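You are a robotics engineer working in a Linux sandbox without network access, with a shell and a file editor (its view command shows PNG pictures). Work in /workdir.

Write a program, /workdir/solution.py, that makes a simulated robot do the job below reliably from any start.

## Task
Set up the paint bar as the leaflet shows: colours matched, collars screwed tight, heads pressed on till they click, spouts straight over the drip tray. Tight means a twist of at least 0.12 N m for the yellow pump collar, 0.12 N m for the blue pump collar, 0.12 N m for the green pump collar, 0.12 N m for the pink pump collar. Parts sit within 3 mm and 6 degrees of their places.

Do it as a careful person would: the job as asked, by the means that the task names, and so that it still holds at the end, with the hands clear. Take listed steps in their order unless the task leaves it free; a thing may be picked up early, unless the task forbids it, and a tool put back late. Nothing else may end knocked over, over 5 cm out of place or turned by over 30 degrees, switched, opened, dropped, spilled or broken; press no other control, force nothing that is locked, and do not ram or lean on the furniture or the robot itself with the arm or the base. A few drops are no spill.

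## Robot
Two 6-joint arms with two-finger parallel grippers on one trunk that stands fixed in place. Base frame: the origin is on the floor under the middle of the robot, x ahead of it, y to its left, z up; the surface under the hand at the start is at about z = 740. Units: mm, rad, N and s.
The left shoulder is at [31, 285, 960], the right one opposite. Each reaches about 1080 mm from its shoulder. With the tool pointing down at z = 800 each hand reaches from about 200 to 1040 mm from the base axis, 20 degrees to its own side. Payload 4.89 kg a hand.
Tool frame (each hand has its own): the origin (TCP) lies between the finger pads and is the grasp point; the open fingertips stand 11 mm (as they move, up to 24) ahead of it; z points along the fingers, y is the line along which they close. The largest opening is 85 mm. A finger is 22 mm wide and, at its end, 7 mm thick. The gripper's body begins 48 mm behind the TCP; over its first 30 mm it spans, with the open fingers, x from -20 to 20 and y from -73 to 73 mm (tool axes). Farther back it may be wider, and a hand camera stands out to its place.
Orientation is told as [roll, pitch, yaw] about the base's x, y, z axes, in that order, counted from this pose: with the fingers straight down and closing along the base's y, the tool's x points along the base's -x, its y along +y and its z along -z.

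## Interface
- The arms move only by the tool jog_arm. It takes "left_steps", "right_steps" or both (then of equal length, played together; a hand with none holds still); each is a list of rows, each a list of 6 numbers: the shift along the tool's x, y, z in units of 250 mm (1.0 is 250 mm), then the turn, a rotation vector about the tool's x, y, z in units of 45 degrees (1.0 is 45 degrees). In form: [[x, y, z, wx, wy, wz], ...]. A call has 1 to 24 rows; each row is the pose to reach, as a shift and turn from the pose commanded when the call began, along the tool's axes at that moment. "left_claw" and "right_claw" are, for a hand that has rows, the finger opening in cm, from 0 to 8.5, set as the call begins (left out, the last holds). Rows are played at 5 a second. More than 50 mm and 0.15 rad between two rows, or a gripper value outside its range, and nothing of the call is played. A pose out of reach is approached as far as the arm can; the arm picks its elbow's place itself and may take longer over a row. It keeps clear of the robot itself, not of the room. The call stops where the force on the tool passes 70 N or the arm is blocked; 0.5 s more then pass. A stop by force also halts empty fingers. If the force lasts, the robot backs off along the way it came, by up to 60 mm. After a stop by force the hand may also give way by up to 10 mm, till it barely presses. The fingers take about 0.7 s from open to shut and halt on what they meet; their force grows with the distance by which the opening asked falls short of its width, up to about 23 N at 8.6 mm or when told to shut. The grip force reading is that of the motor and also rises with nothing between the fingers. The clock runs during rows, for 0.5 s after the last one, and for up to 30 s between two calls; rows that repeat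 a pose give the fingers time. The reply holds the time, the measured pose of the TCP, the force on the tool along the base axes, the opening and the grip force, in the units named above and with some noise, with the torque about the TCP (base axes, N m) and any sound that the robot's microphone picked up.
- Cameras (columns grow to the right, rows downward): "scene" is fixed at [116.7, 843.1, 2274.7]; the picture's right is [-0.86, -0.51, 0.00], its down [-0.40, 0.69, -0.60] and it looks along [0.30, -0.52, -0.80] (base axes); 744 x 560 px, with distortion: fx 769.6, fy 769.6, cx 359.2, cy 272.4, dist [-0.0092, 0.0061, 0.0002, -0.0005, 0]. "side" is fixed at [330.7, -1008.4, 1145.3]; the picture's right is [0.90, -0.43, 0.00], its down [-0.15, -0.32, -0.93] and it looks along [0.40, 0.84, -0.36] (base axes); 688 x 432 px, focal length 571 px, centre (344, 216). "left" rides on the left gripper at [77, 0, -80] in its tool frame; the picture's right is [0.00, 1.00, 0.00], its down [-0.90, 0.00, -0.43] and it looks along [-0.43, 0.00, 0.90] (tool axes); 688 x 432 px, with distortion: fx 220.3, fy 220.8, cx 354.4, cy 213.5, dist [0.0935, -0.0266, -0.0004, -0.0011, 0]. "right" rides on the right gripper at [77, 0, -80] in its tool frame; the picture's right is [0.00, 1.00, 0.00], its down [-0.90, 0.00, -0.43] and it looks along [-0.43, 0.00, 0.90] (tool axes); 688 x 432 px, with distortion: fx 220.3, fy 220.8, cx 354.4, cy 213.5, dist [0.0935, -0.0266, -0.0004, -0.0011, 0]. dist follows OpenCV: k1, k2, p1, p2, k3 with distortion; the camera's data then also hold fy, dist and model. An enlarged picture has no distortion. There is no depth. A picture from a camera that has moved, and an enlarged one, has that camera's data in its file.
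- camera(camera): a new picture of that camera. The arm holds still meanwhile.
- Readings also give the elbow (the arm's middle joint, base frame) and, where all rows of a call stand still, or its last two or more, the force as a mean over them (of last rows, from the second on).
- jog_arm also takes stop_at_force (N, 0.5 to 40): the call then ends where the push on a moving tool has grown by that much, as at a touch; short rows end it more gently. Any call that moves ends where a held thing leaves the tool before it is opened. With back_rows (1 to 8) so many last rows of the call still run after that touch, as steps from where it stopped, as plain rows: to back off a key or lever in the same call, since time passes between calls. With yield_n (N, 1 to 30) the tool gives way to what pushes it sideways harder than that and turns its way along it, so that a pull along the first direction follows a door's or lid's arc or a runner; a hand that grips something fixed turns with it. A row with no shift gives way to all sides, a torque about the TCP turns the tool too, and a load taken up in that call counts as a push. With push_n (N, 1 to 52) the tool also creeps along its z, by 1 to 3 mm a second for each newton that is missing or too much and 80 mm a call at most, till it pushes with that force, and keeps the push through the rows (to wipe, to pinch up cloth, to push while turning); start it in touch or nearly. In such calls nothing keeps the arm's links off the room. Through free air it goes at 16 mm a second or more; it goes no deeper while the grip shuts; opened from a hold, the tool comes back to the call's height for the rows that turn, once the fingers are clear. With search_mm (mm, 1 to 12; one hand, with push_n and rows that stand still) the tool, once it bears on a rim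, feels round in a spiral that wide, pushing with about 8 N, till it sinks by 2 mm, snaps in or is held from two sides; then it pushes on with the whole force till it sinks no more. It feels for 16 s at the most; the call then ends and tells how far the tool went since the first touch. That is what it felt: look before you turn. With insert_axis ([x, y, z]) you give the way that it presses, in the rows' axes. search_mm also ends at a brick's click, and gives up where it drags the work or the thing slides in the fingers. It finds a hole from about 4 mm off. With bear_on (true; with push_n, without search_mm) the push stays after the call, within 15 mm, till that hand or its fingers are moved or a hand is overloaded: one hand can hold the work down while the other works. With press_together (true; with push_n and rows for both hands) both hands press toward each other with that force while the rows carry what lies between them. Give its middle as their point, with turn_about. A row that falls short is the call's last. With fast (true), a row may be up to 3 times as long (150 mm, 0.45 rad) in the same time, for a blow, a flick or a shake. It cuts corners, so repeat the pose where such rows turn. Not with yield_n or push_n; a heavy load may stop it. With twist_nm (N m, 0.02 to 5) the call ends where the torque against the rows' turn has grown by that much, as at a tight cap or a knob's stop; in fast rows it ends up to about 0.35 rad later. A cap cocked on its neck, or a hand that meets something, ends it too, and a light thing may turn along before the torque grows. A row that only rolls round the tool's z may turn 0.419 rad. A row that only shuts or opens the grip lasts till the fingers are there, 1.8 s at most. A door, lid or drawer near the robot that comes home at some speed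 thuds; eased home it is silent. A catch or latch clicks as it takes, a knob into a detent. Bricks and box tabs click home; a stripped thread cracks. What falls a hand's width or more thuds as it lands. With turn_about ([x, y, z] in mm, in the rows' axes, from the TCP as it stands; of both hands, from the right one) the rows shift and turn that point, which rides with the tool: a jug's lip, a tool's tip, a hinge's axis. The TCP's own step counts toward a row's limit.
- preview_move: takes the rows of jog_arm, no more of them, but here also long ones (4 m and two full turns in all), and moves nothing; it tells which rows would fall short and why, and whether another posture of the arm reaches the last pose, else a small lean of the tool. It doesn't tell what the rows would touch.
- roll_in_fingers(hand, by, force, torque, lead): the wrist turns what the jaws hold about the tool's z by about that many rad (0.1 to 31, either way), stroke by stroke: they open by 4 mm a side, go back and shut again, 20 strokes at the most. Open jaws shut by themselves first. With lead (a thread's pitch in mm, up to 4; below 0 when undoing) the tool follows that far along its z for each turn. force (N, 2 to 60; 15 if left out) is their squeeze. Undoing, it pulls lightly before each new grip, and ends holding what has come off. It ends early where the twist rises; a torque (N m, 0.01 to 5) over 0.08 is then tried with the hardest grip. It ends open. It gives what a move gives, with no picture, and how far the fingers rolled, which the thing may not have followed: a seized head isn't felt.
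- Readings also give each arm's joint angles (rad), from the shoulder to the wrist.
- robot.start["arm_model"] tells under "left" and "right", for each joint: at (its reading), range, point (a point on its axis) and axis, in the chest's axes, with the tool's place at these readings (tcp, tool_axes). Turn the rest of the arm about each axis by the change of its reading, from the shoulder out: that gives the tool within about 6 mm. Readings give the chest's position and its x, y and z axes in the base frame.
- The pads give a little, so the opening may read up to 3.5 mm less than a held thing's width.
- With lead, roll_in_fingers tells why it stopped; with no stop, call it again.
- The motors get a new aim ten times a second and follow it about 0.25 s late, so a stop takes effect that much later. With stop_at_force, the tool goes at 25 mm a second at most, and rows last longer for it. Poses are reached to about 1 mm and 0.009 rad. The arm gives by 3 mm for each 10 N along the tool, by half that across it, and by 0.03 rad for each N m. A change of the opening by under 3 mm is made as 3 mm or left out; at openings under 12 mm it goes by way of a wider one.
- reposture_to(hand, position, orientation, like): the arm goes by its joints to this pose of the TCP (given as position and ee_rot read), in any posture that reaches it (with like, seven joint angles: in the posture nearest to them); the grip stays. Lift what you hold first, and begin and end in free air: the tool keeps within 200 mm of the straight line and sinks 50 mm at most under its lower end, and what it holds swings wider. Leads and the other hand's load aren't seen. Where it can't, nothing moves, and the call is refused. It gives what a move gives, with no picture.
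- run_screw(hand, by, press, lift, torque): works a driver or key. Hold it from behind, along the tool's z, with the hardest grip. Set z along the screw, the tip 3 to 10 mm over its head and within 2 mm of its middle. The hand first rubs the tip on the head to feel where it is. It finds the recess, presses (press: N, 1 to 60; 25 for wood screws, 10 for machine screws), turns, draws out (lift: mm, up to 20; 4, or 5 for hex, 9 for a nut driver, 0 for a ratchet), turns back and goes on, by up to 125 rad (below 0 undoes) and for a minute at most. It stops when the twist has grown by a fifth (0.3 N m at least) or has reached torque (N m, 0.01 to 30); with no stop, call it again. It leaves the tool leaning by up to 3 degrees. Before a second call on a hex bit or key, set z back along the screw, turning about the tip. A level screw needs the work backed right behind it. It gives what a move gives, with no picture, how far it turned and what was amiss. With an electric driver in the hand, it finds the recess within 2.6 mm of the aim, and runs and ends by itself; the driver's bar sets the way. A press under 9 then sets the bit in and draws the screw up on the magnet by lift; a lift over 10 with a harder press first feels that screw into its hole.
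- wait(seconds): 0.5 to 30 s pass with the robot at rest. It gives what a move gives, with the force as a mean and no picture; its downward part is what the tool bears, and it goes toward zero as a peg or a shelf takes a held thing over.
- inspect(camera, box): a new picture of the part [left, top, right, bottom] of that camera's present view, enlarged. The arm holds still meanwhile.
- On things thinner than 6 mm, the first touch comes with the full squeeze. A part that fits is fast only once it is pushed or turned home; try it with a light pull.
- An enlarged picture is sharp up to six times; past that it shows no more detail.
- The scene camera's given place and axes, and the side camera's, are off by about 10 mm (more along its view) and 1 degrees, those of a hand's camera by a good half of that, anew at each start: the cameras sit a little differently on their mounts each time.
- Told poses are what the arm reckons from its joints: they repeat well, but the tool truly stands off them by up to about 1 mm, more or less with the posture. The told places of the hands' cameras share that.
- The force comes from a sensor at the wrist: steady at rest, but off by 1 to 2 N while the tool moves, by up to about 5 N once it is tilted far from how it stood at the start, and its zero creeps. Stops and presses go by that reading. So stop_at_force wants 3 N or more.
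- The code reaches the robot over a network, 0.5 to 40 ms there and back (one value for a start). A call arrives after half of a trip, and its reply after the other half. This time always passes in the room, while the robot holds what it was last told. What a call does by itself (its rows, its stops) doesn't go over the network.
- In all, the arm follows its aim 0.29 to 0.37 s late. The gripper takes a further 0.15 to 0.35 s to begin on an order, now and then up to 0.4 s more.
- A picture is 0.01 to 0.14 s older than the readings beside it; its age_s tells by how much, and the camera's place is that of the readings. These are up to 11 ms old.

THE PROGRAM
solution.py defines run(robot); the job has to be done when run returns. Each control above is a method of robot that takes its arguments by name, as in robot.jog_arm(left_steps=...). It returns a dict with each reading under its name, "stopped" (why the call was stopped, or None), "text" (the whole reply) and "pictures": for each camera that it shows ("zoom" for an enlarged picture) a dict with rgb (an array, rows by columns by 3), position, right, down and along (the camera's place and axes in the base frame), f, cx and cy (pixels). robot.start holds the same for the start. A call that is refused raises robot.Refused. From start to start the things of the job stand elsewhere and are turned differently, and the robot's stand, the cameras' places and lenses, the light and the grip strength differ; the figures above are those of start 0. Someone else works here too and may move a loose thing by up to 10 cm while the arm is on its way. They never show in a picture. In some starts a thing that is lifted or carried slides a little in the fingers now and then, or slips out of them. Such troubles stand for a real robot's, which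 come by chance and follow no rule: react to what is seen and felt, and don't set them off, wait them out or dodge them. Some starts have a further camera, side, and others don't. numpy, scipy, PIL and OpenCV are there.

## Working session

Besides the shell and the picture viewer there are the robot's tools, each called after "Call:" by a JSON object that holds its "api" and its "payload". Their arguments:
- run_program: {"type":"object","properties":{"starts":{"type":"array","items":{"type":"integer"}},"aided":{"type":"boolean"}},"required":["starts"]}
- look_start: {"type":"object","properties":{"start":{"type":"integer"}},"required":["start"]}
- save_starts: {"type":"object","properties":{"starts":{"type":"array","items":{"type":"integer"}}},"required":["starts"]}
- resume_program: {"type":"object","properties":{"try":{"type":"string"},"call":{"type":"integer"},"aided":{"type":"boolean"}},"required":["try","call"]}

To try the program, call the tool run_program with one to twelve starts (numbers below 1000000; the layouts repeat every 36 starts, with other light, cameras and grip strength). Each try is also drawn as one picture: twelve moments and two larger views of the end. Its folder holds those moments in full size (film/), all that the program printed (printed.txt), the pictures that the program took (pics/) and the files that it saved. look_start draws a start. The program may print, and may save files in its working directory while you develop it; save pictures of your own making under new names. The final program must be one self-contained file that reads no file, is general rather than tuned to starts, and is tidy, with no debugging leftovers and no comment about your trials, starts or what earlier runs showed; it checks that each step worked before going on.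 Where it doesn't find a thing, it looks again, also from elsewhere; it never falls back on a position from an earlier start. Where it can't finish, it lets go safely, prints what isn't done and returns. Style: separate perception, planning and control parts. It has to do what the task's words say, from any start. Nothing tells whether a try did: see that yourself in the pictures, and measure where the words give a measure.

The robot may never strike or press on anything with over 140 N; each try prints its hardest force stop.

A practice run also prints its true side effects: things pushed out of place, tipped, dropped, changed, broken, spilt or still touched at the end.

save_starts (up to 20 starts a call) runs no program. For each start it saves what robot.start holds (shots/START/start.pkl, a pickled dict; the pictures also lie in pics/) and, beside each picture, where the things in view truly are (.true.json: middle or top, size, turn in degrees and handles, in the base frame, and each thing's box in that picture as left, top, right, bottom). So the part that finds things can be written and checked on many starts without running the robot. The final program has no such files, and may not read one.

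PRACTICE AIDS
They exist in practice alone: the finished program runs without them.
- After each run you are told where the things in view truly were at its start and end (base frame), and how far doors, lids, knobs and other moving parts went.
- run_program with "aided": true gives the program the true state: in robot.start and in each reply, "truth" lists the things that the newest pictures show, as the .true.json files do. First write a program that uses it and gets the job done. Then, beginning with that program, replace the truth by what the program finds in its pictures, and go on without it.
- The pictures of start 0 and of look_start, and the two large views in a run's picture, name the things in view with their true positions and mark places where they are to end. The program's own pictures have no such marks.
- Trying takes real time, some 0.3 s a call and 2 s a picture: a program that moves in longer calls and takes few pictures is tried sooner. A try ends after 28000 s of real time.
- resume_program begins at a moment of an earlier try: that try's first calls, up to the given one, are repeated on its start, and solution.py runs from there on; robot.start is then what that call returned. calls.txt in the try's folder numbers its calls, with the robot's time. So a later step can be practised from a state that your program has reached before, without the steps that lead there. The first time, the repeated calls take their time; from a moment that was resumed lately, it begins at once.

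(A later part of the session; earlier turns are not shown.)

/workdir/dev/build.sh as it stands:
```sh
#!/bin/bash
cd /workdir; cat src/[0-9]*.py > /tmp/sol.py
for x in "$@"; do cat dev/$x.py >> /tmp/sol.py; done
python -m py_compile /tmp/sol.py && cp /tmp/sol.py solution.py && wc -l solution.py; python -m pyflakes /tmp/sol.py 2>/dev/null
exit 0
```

```bash
cd /workdir; dev/build.sh; cmp solution.py /tmp/sol_035.py && echo same
```

```text
2320 solution.py
same
```

Call:
{"api": "run_program", "payload": {"starts": [2028,2029,2030,2031,2032,2033,2034,2035,2036,2037,2038,2039]}}

```text
start 2028: the program ran to its end; ended at 869 s after 469 calls; force stops 0; side effects: none; picture: runs/037_start2028/film.png
truly, at the start (base frame, mm): drip tray middle [803.0, 347.0, 750.0], turned 87.0 degrees; square yellow bottle middle [697.0, 483.0, 789.0], turned -87.0 degrees; square blue bottle middle [609.0, 567.0, 789.0], turned -36.0 degrees; square green bottle middle [471.0, 387.0, 789.0], turned -34.0 degrees; square pink bottle middle [480.0, 180.0, 789.0], turned -162.0 degrees; yellow pump collar middle [851.0, 37.0, 756.0], turned 43.0 degrees; yellow pump head middle [469.0, -347.0, 750.0], turned -158.0 degrees; blue pump collar middle [668.0, -289.0, 756.0], turned 151.0 degrees; blue pump head middle [869.0, -268.0, 750.0], turned 113.0 degrees; green pump collar middle [803.0, -4.0, 755.0], turned 4.0 degrees; green pump head middle [516.0, 78.0, 750.0], turned -95.0 degrees; pink pump collar middle [546.0, -226.0, 756.0], turned -102.0 degrees; pink pump head middle [533.0, -80.0, 750.0], turned -2.0 degrees; pump holder middle [736.0, -228.0, 780.0], turned -74.0 degrees; paint bar stand middle [659.0, 110.0, 758.0], turned -90.0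 degrees
truly, at the end (base frame, mm): drip tray middle [623.0, 109.0, 759.0], turned 90.0 degrees; square yellow bottle middle [691.0, 227.0, 797.0], turned -91.0 degrees; square blue bottle middle [691.0, 149.0, 797.0], turned -1.0 degrees; square green bottle middle [691.0, 71.0, 797.0], turned 0.0 degrees; square pink bottle middle [691.0, -7.0, 797.0], turned 180.0 degrees; yellow pump collar middle [691.0, 227.0, 818.0], turned -50.0 degrees; yellow pump head middle [667.0, 227.0, 872.0], turned -90.0 degrees; blue pump collar middle [691.0, 149.0, 818.0], turned -20.0 degrees; blue pump head middle [668.0, 149.0, 872.0], turned -90.0 degrees; green pump collar middle [691.0, 71.0, 818.0], turned 155.0 degrees; green pump head middle [668.0, 71.0, 872.0], turned -90.0 degrees; pink pump collar middle [691.0, -7.0, 818.0], turned -113.0 degrees; pink pump head middle [667.0, -7.0, 872.0], turned -90.0 degrees
the left hand was stopped on its way: stopped in row 6 (left hand): the held thing left the tool; the commanded pose is now the measured one
the green bottle did not come along
something has moved at the yellow pump
the left hand was stopped on its way: stopped in row 7 (left hand): the held thing left the tool; the commanded pose is now the measured one
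The paint bar is set up.

start 2029: the program ran to its end; ended at 936 s after 498 calls; force stops 0; side effects: none; picture: runs/037_start2029/film.png
truly, at the start (base frame, mm): drip tray middle [754.0, 198.0, 750.0], turned 9.0 degrees; square yellow bottle middle [559.0, 170.0, 789.0], turned -49.0 degrees; square blue bottle middle [863.0, 374.0, 789.0], turned 75.0 degrees; square green bottle middle [633.0, 411.0, 789.0], turned 30.0 degrees; square pink bottle middle [843.0, 98.0, 789.0], turned 103.0 degrees; yellow pump collar middle [593.0, -134.0, 756.0], turned 26.0 degrees; yellow pump head middle [927.0, -483.0, 750.0], turned -149.0 degrees; blue pump collar middle [820.0, -135.0, 756.0], turned -178.0 degrees; blue pump head middle [709.0, -555.0, 750.0], turned -93.0 degrees; green pump collar middle [866.0, -366.0, 756.0], turned 57.0 degrees; green pump head middle [844.0, -1.0, 750.0], turned 170.0 degrees; pink pump collar middle [589.0, -455.0, 756.0], turned -35.0 degrees; pink pump head middle [655.0, -296.0, 750.0], turned 20.0 degrees; pump holder middle [797.0, -379.0, 780.0], turned -91.0 degrees; paint bar stand middle [709.0, -40.0, 758.0], turned -90.0 degrees
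truly, at the end (base frame, mm): drip tray middle [673.0, -41.0, 759.0], turned -90.0 degrees; square yellow bottle middle [741.0, 77.0, 797.0], turned -91.0 degrees; square blue bottle middle [741.0, -1.0, 797.0], turned 89.0 degrees; square green bottle middle [741.0, -79.0, 797.0], turned -1.0 degrees; square pink bottle middle [742.0, -157.0, 797.0], turned 90.0 degrees; yellow pump collar middle [741.0, 77.0, 818.0], turned -86.0 degrees; yellow pump head middle [718.0, 77.0, 872.0], turned -90.0 degrees; blue pump collar middle [741.0, -1.0, 818.0], turned 34.0 degrees; blue pump head middle [718.0, -1.0, 872.0], turned -90.0 degrees; green pump collar middle [741.0, -79.0, 818.0], turned 106.0 degrees; green pump head middle [717.0, -79.0, 872.0], turned -90.0 degrees; pink pump collar middle [742.0, -157.0, 818.0], turned -118.0 degrees; pink pump head middle [718.0, -157.0, 872.0], turned -90.0 degrees
the right hand was stopped on its way: stopped in row 14 (right hand): the held thing left the tool; the commanded pose is now the measured one
the fingers missed the tray
the right hand was stopped on its way: stopped in row 12 (right hand): the held thing left the tool; the commanded pose is now the measured one
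the green head did not come along
The paint bar is set up.

start 2030: the program ran to its end; ended at 937 s after 486 calls; force stops 0; side effects: none; picture: runs/037_start2030/film.png
truly, at the start (base frame, mm): drip tray middle [868.0, 233.0, 750.0], turned -1.0 degrees; square yellow bottle middle [615.0, 341.0, 789.0], turned -158.0 degrees; square blue bottle middle [759.0, 491.0, 789.0], turned -152.0 degrees; square green bottle middle [637.0, 134.0, 789.0], turned 120.0 degrees; square pink bottle middle [864.0, 317.0, 789.0], turned -2.0 degrees; yellow pump collar middle [896.0, -212.0, 756.0], turned -163.0 degrees; yellow pump head middle [559.0, -479.0, 750.0], turned -75.0 degrees; blue pump collar middle [906.0, -57.0, 756.0], turned 102.0 degrees; blue pump head middle [678.0, -274.0, 750.0], turned 171.0 degrees; green pump collar middle [860.0, -344.0, 765.0], turned 146.0 degrees; green pump head middle [582.0, -141.0, 750.0], turned -76.0 degrees; pink pump collar middle [874.0, -385.0, 756.0], turned 147.0 degrees; pink pump head middle [604.0, -279.0, 750.0], turned 159.0 degrees; pump holder middle [831.0, -354.0, 780.0], turned -96.0 degrees; paint bar stand middle [759.0, 10.0, 758.0], turned -90.0 degrees
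truly, at the end (base frame, mm): drip tray middle [724.0, 10.0, 759.0], turned -90.0 degrees; square yellow bottle middle [791.0, 127.0, 797.0], turned 180.0 degrees; square blue bottle middle [791.0, 49.0, 797.0], turned 179.0 degrees; square green bottle middle [791.0, -29.0, 797.0], turned 90.0 degrees; square pink bottle middle [792.0, -107.0, 797.0], turned 0.0 degrees; yellow pump collar middle [791.0, 127.0, 818.0], turned 152.0 degrees; yellow pump head middle [767.0, 127.0, 872.0], turned -89.0 degrees; blue pump collar middle [791.0, 49.0, 818.0], turned -56.0 degrees; blue pump head middle [767.0, 49.0, 872.0], turned -90.0 degrees; green pump collar middle [791.0, -29.0, 818.0], turned -65.0 degrees; green pump head middle [767.0, -29.0, 872.0], turned -90.0 degrees; pink pump collar middle [792.0, -107.0, 818.0], turned -41.0 degrees; pink pump head middle [768.0, -107.0, 872.0], turned -90.0 degrees
something has moved at the pink pump
the pink pump did not come along
The paint bar is set up.

start 2031: the program ran to its end; ended at 792 s after 421 calls; force stops 0; side effects: none; picture: runs/037_start2031/film.png
truly, at the start (base frame, mm): drip tray middle [786.0, 183.0, 750.0], turned 1.0 degrees; square yellow bottle middle [744.0, 279.0, 789.0], turned -152.0 degrees; square blue bottle middle [495.0, 100.0, 789.0], turned 114.0 degrees; square green bottle middle [534.0, 291.0, 789.0], turned -142.0 degrees; square pink bottle middle [763.0, 400.0, 789.0], turned 55.0 degrees; yellow pump collar middle [664.0, -259.0, 756.0], turned -84.0 degrees; yellow pump head middle [673.0, -317.0, 750.0], turned -94.0 degrees; blue pump collar middle [850.0, -233.0, 756.0], turned -138.0 degrees; blue pump head middle [898.0, -326.0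, 750.0], turned 121.0 degrees; green pump collar middle [659.0, -529.0, 756.0], turned 68.0 degrees; green pump head middle [559.0, -77.0, 750.0], turned 135.0 degrees; pink pump collar middle [874.0, -122.0, 756.0], turned -161.0 degrees; pink pump head middle [472.0, -359.0, 750.0], turned 132.0 degrees; pump holder middle [784.0, -386.0, 780.0], turned -92.0 degrees; paint bar stand middle [709.0, -40.0, 758.0], turned -90.0 degrees
truly, at the end (base frame, mm): drip tray middle [674.0, -39.0, 759.0], turned -90.0 degrees; square yellow bottle middle [741.0, 77.0, 797.0], turned 179.0 degrees; square blue bottle middle [741.0, -1.0, 797.0], turned 89.0 degrees; square green bottle middle [741.0, -79.0, 797.0], turned 179.0 degrees; square pink bottle middle [742.0, -157.0, 797.0], turned 0.0 degrees; yellow pump collar middle [741.0, 77.0, 818.0], turned 23.0 degrees; yellow pump head middle [718.0, 77.0, 872.0], turned -90.0 degrees; blue pump collar middle [741.0, -1.0, 818.0], turned -84.0 degrees; blue pump head middle [718.0, -1.0, 872.0], turned -90.0 degrees; green pump collar middle [741.0, -79.0, 818.0], turned -55.0 degrees; green pump head middle [718.0, -78.0, 872.0], turned -90.0 degrees; pink pump collar middle [742.0, -157.0, 818.0], turned -54.0 degrees; pink pump head middle [718.0, -157.0, 872.0], turned -90.0 degrees
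The paint bar is set up.

start 2032: the program ran to its end; ended at 869 s after 450 calls; force stops 0; side effects: none; picture: runs/037_start2032/film.png
truly, at the start (base frame, mm): drip tray middle [931.0, 275.0, 750.0], turned 3.0 degrees; square yellow bottle middle [870.0, 190.0, 789.0], turned -29.0 degrees; square blue bottle middle [800.0, 370.0, 789.0], turned -179.0 degrees; square green bottle middle [661.0, 269.0, 789.0], turned -117.0 degrees; square pink bottle middle [535.0, 309.0, 789.0], turned 171.0 degrees; yellow pump collar middle [891.0, -123.0, 755.0], turned 99.0 degrees; yellow pump head middle [538.0, -484.0, 750.0], turned 5.0 degrees; blue pump collar middle [665.0, -273.0, 756.0], turned -167.0 degrees; blue pump head middle [640.0, -397.0, 750.0], turned -54.0 degrees; green pump collar middle [897.0, -201.0, 756.0], turned 132.0 degrees; green pump head middle [851.0, 7.0, 750.0], turned 126.0 degrees; pink pump collar middle [596.0, -165.0, 756.0], turned 81.0 degrees; pink pump head middle [947.0, -324.0, 750.0], turned 28.0 degrees; paint bar stand middle [709.0, 10.0, 758.0], turned -90.0 degrees; pump holder middle [819.0, -297.0, 780.0], turned -88.0 degrees
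truly, at the end (base frame, mm): drip tray middle [672.0, 10.0, 759.0], turned 90.0 degrees; square yellow bottle middle [741.0, 127.0, 797.0], turned 0.0 degrees; square blue bottle middle [741.0, 49.0, 797.0], turned 180.0 degrees; square green bottle middle [741.0, -29.0, 797.0], turned 180.0 degrees; square pink bottle middle [741.0, -107.0, 797.0], turned -1.0 degrees; yellow pump collar middle [741.0, 127.0, 818.0], turned -41.0 degrees; yellow pump head middle [717.0, 127.0, 872.0], turned -90.0 degrees; blue pump collar middle [741.0, 49.0, 818.0], turned -54.0 degrees; blue pump head middle [718.0, 49.0, 872.0], turned -90.0 degrees; green pump collar middle [741.0, -29.0, 818.0], turned -24.0 degrees; green pump head middle [717.0, -29.0, 872.0], turned -89.0 degrees; pink pump collar middle [741.0, -107.0, 818.0], turned -68.0 degrees; pink pump head middle [718.0, -107.0, 872.0], turned -90.0 degrees
the left hand was stopped on its way: stopped in row 6 (left hand): the held thing left the tool; the commanded pose is now the measured one
The paint bar is set up.

start 2033: the program ran to its end; ended at 789 s after 435 calls; force stops 0; side effects: none; picture: runs/037_start2033/film.png
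truly, at the start (base frame, mm): drip tray middle [796.0, 142.0, 750.0], turned -100.0 degrees; square yellow bottle middle [628.0, 390.0, 789.0], turned 137.0 degrees; square blue bottle middle [449.0, 249.0, 789.0], turned 89.0 degrees; square green bottle middle [589.0, 480.0, 789.0], turned -68.0 degrees; square pink bottle middle [526.0, 114.0, 789.0], turned -87.0 degrees; yellow pump collar middle [464.0, -191.0, 756.0], turned 160.0 degrees; yellow pump head middle [644.0, -489.0, 750.0], turned -175.0 degrees; blue pump collar middle [543.0, -48.0, 756.0], turned 180.0 degrees; blue pump head middle [447.0, -449.0, 750.0], turned 12.0 degrees; green pump collar middle [600.0, -333.0, 756.0], turned -173.0 degrees; green pump head middle [837.0, -395.0, 750.0], turned 30.0 degrees; pink pump collar middle [610.0, -238.0, 756.0], turned 153.0 degrees; pink pump head middle [486.0, -250.0, 750.0], turned -108.0 degrees; pump holder middle [732.0, -311.0, 780.0], turned -89.0 degrees; paint bar stand middle [659.0, 10.0, 758.0], turned -90.0 degrees
truly, at the end (base frame, mm): drip tray middle [623.0, 10.0, 759.0], turned 90.0 degrees; square yellow bottle middle [691.0, 127.0, 797.0], turned 88.0 degrees; square blue bottle middle [691.0, 49.0, 797.0], turned 90.0 degrees; square green bottle middle [692.0, -29.0, 797.0], turned -90.0 degrees; square pink bottle middle [691.0, -107.0, 797.0], turned -91.0 degrees; yellow pump collar middle [691.0, 127.0, 818.0], turned -84.0 degrees; yellow pump head middle [667.0, 127.0, 872.0], turned -90.0 degrees; blue pump collar middle [691.0, 49.0, 818.0], turned -82.0 degrees; blue pump head middle [667.0, 49.0, 872.0], turned -90.0 degrees; green pump collar middle [692.0, -29.0, 818.0], turned -131.0 degrees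; green pump head middle [668.0, -29.0, 872.0], turned -90.0 degrees; pink pump collar middle [691.0, -107.0, 817.0], turned 174.0 degrees; pink pump head middle [668.0, -107.0, 872.0], turned -90.0 degrees; pump holder middle [732.0, -311.0, 780.0], turned -89.0 degrees
the right hand was stopped on its way: stopped in row 9 (right hand): the held thing left the tool; the commanded pose is now the measured one
something has moved at the pink head
the blue head is not seen at its place
The paint bar is set up.

start 2034: the program ran to its end; ended at 848 s after 448 calls; force stops 0; side effects: none; picture: runs/037_start2034/film.png
truly, at the start (base frame, mm): drip tray middle [777.0, 305.0, 750.0], turned 0.0 degrees; square yellow bottle middle [710.0, 549.0, 789.0], turned -61.0 degrees; square blue bottle middle [457.0, 380.0, 789.0], turned -174.0 degrees; square green bottle middle [937.0, 412.0, 789.0], turned 111.0 degrees; square pink bottle middle [641.0, 373.0, 789.0], turned 96.0 degrees; yellow pump collar middle [912.0, -311.0, 755.0], turned -160.0 degrees; yellow pump head middle [560.0, 111.0, 750.0], turned -86.0 degrees; blue pump collar middle [894.0, -226.0, 756.0], turned 83.0 degrees; blue pump head middle [526.0, -234.0, 750.0], turned -143.0 degrees; green pump collar middle [844.0, -463.0, 756.0], turned -43.0 degrees; green pump head middle [661.0, -479.0, 750.0], turned -24.0 degrees; pink pump collar middle [819.0, -59.0, 756.0], turned 37.0 degrees; pink pump head middle [686.0, -365.0, 750.0], turned 66.0 degrees; paint bar stand middle [709.0, 60.0, 758.0], turned -90.0 degrees; pump holder middle [819.0, -290.0, 780.0], turned -99.0 degrees
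truly, at the end (base frame, mm): drip tray middle [673.0, 60.0, 759.0], turned -90.0 degrees; square yellow bottle middle [741.0, 177.0, 797.0], turned -90.0 degrees; square blue bottle middle [741.0, 98.0, 797.0], turned -180.0 degrees; square green bottle middle [742.0, 21.0, 797.0], turned 90.0 degrees; square pink bottle middle [741.0, -57.0, 797.0], turned 90.0 degrees; yellow pump collar middle [741.0, 177.0, 818.0], turned 35.0 degrees; yellow pump head middle [718.0, 177.0, 872.0], turned -90.0 degrees; blue pump collar middle [741.0, 98.0, 818.0], turned -84.0 degrees; blue pump head middle [717.0, 99.0, 872.0], turned -90.0 degrees; green pump collar middle [742.0, 21.0, 818.0], turned -113.0 degrees; green pump head middle [718.0, 21.0, 872.0], turned -91.0 degrees; pink pump collar middle [741.0, -57.0, 818.0], turned -110.0 degrees; pink pump head middle [717.0, -57.0, 872.0], turned -90.0 degrees
the blue pump is not seen at its place
something has moved at the blue head
something has moved at the blue head
The paint bar is set up.

start 2035: the program ran to its end; ended at 942 s after 489 calls; force stops 0; side effects: none; picture: runs/037_start2035/film.png
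truly, at the start (base frame, mm): drip tray middle [724.0, 464.0, 750.0], turned 5.0 degrees; square yellow bottle middle [835.0, 293.0, 789.0], turned -162.0 degrees; square blue bottle middle [982.0, 380.0, 789.0], turned 157.0 degrees; square green bottle middle [924.0, 210.0, 789.0], turned 172.0 degrees; square pink bottle middle [618.0, 166.0, 789.0], turned 48.0 degrees; yellow pump collar middle [829.0, -411.0, 756.0], turned -85.0 degrees; yellow pump head middle [929.0, -113.0, 750.0], turned 119.0 degrees; blue pump collar middle [958.0, -39.0, 756.0], turned 53.0 degrees; blue pump head middle [698.0, -523.0, 750.0], turned 1.0 degrees; green pump collar middle [950.0, -492.0, 756.0], turned -174.0 degrees; green pump head middle [650.0, -176.0, 750.0], turned -160.0 degrees; pink pump collar middle [888.0, -529.0, 756.0], turned -84.0 degrees; pink pump head middle [685.0, -289.0, 750.0], turned 178.0 degrees; pump holder middle [861.0, -343.0, 780.0], turned -76.0 degrees
truly, at the end (base frame, mm): drip tray middle [774.0, 9.0, 759.0], turned -90.0 degrees; square yellow bottle middle [841.0, 127.0, 797.0], turned 179.0 degrees; square blue bottle middle [841.0, 49.0, 797.0], turned -180.0 degrees; square green bottle middle [841.0, -29.0, 797.0], turned -1.0 degrees; square pink bottle middle [841.0, -107.0, 797.0], turned 1.0 degrees; yellow pump collar middle [841.0, 127.0, 818.0], turned -172.0 degrees; yellow pump head middle [818.0, 127.0, 872.0], turned -90.0 degrees; blue pump collar middle [841.0, 49.0, 818.0], turned 62.0 degrees; blue pump head middle [818.0, 48.0, 872.0], turned -89.0 degrees; green pump collar middle [841.0, -29.0, 818.0], turned -31.0 degrees; green pump head middle [817.0, -29.0, 872.0], turned -90.0 degrees; pink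 pump collar middle [841.0, -107.0, 818.0], turned 167.0 degrees; pink pump head middle [818.0, -107.0, 872.0], turned -90.0 degrees
the left hand was stopped on its way: stopped in row 5 (left hand): the held thing left the tool; the commanded pose is now the measured one
something has moved at the blue bottle
something has moved at the green bottle
something has moved at the tray
The paint bar is set up.

start 2036: the program ran to its end; ended at 870 s after 469 calls; force stops 0; side effects: none; picture: runs/037_start2036/film.png
truly, at the start (base frame, mm): drip tray middle [819.0, 359.0, 750.0], turned -10.0 degrees; square yellow bottle middle [730.0, 491.0, 789.0], turned -40.0 degrees; square blue bottle middle [622.0, 411.0, 789.0], turned 180.0 degrees; square green bottle middle [807.0, 480.0, 789.0], turned 179.0 degrees; square pink bottle middle [916.0, 483.0, 789.0], turned 40.0 degrees; yellow pump collar middle [662.0, -176.0, 756.0], turned 46.0 degrees; yellow pump head middle [769.0, -137.0, 750.0], turned -178.0 degrees; blue pump collar middle [880.0, 31.0, 756.0], turned -162.0 degrees; blue pump head middle [917.0, -348.0, 750.0], turned -3.0 degrees; green pump collar middle [774.0, -254.0, 756.0], turned -119.0 degrees; green pump head middle [1016.0, -187.0, 750.0], turned 61.0 degrees; pink pump collar middle [657.0, -257.0, 756.0], turned 25.0 degrees; pink pump head middle [672.0, -412.0, 750.0], turned -50.0 degrees; pump holder middle [849.0, -225.0, 780.0], turned -90.0 degrees; paint bar stand middle [759.0, 110.0, 758.0], turned -90.0 degrees
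truly, at the end (base frame, mm): drip tray middle [723.0, 109.0, 759.0], turned -90.0 degrees; square yellow bottle middle [791.0, 227.0, 797.0], turned -90.0 degrees; square blue bottle middle [791.0, 149.0, 797.0], turned 180.0 degrees; square green bottle middle [791.0, 71.0, 797.0], turned 180.0 degrees; square pink bottle middle [791.0, -7.0, 797.0], turned 0.0 degrees; yellow pump collar middle [791.0, 227.0, 818.0], turned -72.0 degrees; yellow pump head middle [768.0, 227.0, 872.0], turned -90.0 degrees; blue pump collar middle [791.0, 149.0, 818.0], turned -46.0 degrees; blue pump head middle [767.0, 149.0, 872.0], turned -90.0 degrees; green pump collar middle [791.0, 71.0, 818.0], turned 141.0 degrees; green pump head middle [767.0, 71.0, 872.0], turned -90.0 degrees; pink pump collar middle [791.0, -7.0, 818.0], turned -98.0 degrees; pink pump head middle [767.0, -7.0, 872.0], turned -90.0 degrees
something has moved at the yellow pump
the yellow pump is not seen at its place
something has moved at the blue pump
the fingers missed the pink head
The paint bar is set up.

start 2037: the program ran to its end; ended at 832 s after 457 calls; force stops 0; side effects: none; picture: runs/037_start2037/film.png
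truly, at the start (base frame, mm): drip tray middle [934.0, 302.0, 750.0], turned -133.0 degrees; square yellow bottle middle [706.0, 465.0, 789.0], turned 17.0 degrees; square blue bottle middle [908.0, 76.0, 789.0], turned 87.0 degrees; square green bottle middle [614.0, 118.0, 789.0], turned -95.0 degrees; square pink bottle middle [732.0, 261.0, 789.0], turned 121.0 degrees; yellow pump collar middle [635.0, -439.0, 756.0], turned 33.0 degrees; yellow pump head middle [903.0, -538.0, 750.0], turned 78.0 degrees; blue pump collar middle [648.0, -245.0, 756.0], turned 57.0 degrees; blue pump head middle [981.0, -404.0, 750.0], turned 141.0 degrees; green pump collar middle [822.0, -538.0, 756.0], turned 46.0 degrees; green pump head middle [911.0, -3.0, 750.0], turned 87.0 degrees; pink pump collar middle [899.0, -143.0, 756.0], turned 100.0 degrees; pink pump head middle [670.0, -379.0, 750.0], turned 83.0 degrees; pump holder middle [832.0, -385.0, 780.0], turned -80.0 degrees; paint bar stand middle [759.0, -40.0, 758.0], turned -90.0 degrees
truly, at the end (base frame, mm): drip tray middle [723.0, -40.0, 759.0], turned -90.0 degrees; square yellow bottle middle [791.0, 77.0, 797.0], turned -1.0 degrees; square blue bottle middle [791.0, -1.0, 797.0], turned 89.0 degrees; square green bottle middle [791.0, -79.0, 797.0], turned -91.0 degrees; square pink bottle middle [791.0, -157.0, 797.0], turned 89.0 degrees; yellow pump collar middle [791.0, 77.0, 818.0], turned -70.0 degrees; yellow pump head middle [767.0, 77.0, 872.0], turned -90.0 degrees; blue pump collar middle [791.0, -1.0, 818.0], turned -70.0 degrees; blue pump head middle [768.0, -1.0, 872.0], turned -90.0 degrees; green pump collar middle [791.0, -79.0, 818.0], turned -163.0 degrees; green pump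 head middle [768.0, -79.0, 872.0], turned -90.0 degrees; pink pump collar middle [791.0, -157.0, 818.0], turned -83.0 degrees; pink pump head middle [767.0, -157.0, 872.0], turned -90.0 degrees
the right hand was stopped on its way: stopped in row 18 (right hand): the held thing left the tool; the commanded pose is now the measured one
the fingers missed the green head
The paint bar is set up.

start 2038: the program ran to its end; ended at 816 s after 446 calls; force stops 0; side effects: none; picture: runs/037_start2038/film.png
truly, at the start (base frame, mm): drip tray middle [772.0, 293.0, 750.0], turned -2.0 degrees; square yellow bottle middle [596.0, 561.0, 789.0], turned -146.0 degrees; square blue bottle middle [725.0, 503.0, 789.0], turned -17.0 degrees; square green bottle middle [669.0, 387.0, 789.0], turned 79.0 degrees; square pink bottle middle [871.0, 424.0, 789.0], turned 156.0 degrees; yellow pump collar middle [673.0, -343.0, 756.0], turned 158.0 degrees; yellow pump head middle [844.0, -49.0, 750.0], turned -101.0 degrees; blue pump collar middle [799.0, -359.0, 764.0], turned -103.0 degrees; blue pump head middle [686.0, -450.0, 750.0], turned 6.0 degrees; green pump collar middle [526.0, -227.0, 756.0], turned 142.0 degrees; green pump head middle [574.0, -175.0, 750.0], turned 41.0 degrees; pink pump collar middle [842.0, -222.0, 756.0], turned 58.0 degrees; pink pump head middle [541.0, 6.0, 750.0], turned -95.0 degrees; pump holder middle [770.0, -276.0, 780.0], turned -91.0 degrees; paint bar stand middle [709.0, 60.0, 758.0], turned -90.0 degrees
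truly, at the end (base frame, mm): drip tray middle [674.0, 61.0, 759.0], turned -90.0 degrees; square yellow bottle middle [742.0, 177.0, 797.0], turned -180.0 degrees; square blue bottle middle [741.0, 99.0, 797.0], turned -90.0 degrees; square green bottle middle [741.0, 21.0, 797.0], turned 89.0 degrees; square pink bottle middle [742.0, -57.0, 797.0], turned 90.0 degrees; yellow pump collar middle [742.0, 177.0, 818.0], turned -83.0 degrees; yellow pump head middle [718.0, 177.0, 872.0], turned -90.0 degrees; blue pump collar middle [741.0, 99.0, 818.0], turned 3.0 degrees; blue pump head middle [718.0, 100.0, 872.0], turned -91.0 degrees; green pump collar middle [741.0, 21.0, 818.0], turned -24.0 degrees; green pump head middle [717.0, 21.0, 872.0], turned -90.0 degrees; pink pump collar middle [742.0, -57.0, 818.0], turned -81.0 degrees; pink pump head middle [718.0, -57.0, 872.0], turned -89.0 degrees
something has moved at the blue pump
something has moved at the blue pump
something has moved at the pink head
the fingers missed the pink head
The paint bar is set up.

start 2039: the program ran to its end; ended at 942 s after 478 calls; force stops 0; side effects: none; picture: runs/037_start2039/film.png
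truly, at the start (base frame, mm): drip tray middle [879.0, 325.0, 750.0], turned 178.0 degrees; square yellow bottle middle [762.0, 417.0, 789.0], turned 169.0 degrees; square blue bottle middle [515.0, 233.0, 789.0], turned -83.0 degrees; square green bottle middle [659.0, 550.0, 789.0], turned -171.0 degrees; square pink bottle middle [884.0, 459.0, 789.0], turned 151.0 degrees; yellow pump collar middle [833.0, -27.0, 756.0], turned 30.0 degrees; yellow pump head middle [541.0, 145.0, 750.0], turned -140.0 degrees; blue pump collar middle [588.0, -177.0, 756.0], turned -68.0 degrees; blue pump head middle [894.0, -346.0, 750.0], turned 61.0 degrees; green pump collar middle [717.0, -144.0, 756.0], turned 174.0 degrees; green pump head middle [892.0, -196.0, 750.0], turned -77.0 degrees; pink pump collar middle [864.0, -116.0, 756.0], turned 124.0 degrees; pink pump head middle [673.0, -300.0, 750.0], turned 7.0 degrees; paint bar stand middle [709.0, 110.0, 758.0], turned -90.0 degrees; pump holder middle [794.0, -244.0, 780.0], turned -89.0 degrees
truly, at the end (base frame, mm): drip tray middle [673.0, 111.0, 759.0], turned 90.0 degrees; square yellow bottle middle [741.0, 227.0, 797.0], turned 179.0 degrees; square blue bottle middle [741.0, 149.0, 797.0], turned -90.0 degrees; square green bottle middle [741.0, 71.0, 797.0], turned 89.0 degrees; square pink bottle middle [741.0, -7.0, 797.0], turned 90.0 degrees; yellow pump collar middle [741.0, 227.0, 818.0], turned -71.0 degrees; yellow pump head middle [718.0, 227.0, 872.0], turned -90.0 degrees; blue pump collar middle [741.0, 149.0, 818.0], turned 11.0 degrees; blue pump head middle [717.0, 149.0, 872.0], turned -90.0 degrees; green pump collar middle [741.0, 71.0, 818.0], turned -24.0 degrees; green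 pump head middle [717.0, 71.0, 872.0], turned -90.0 degrees; pink pump collar middle [741.0, -7.0, 818.0], turned -56.0 degrees; pink pump head middle [718.0, -7.0, 872.0], turned -90.0 degrees
the left hand was stopped on its way: stopped in row 5 (left hand): the held thing left the tool; the commanded pose is now the measured one
the left hand was stopped on its way: stopped in row 6 (left hand): the held thing left the tool; the commanded pose is now the measured one
the left hand was stopped on its way: stopped in row 7 (left hand): the held thing left the tool; the commanded pose is now the measured one
something has moved at the green pump
The paint bar is set up.
```

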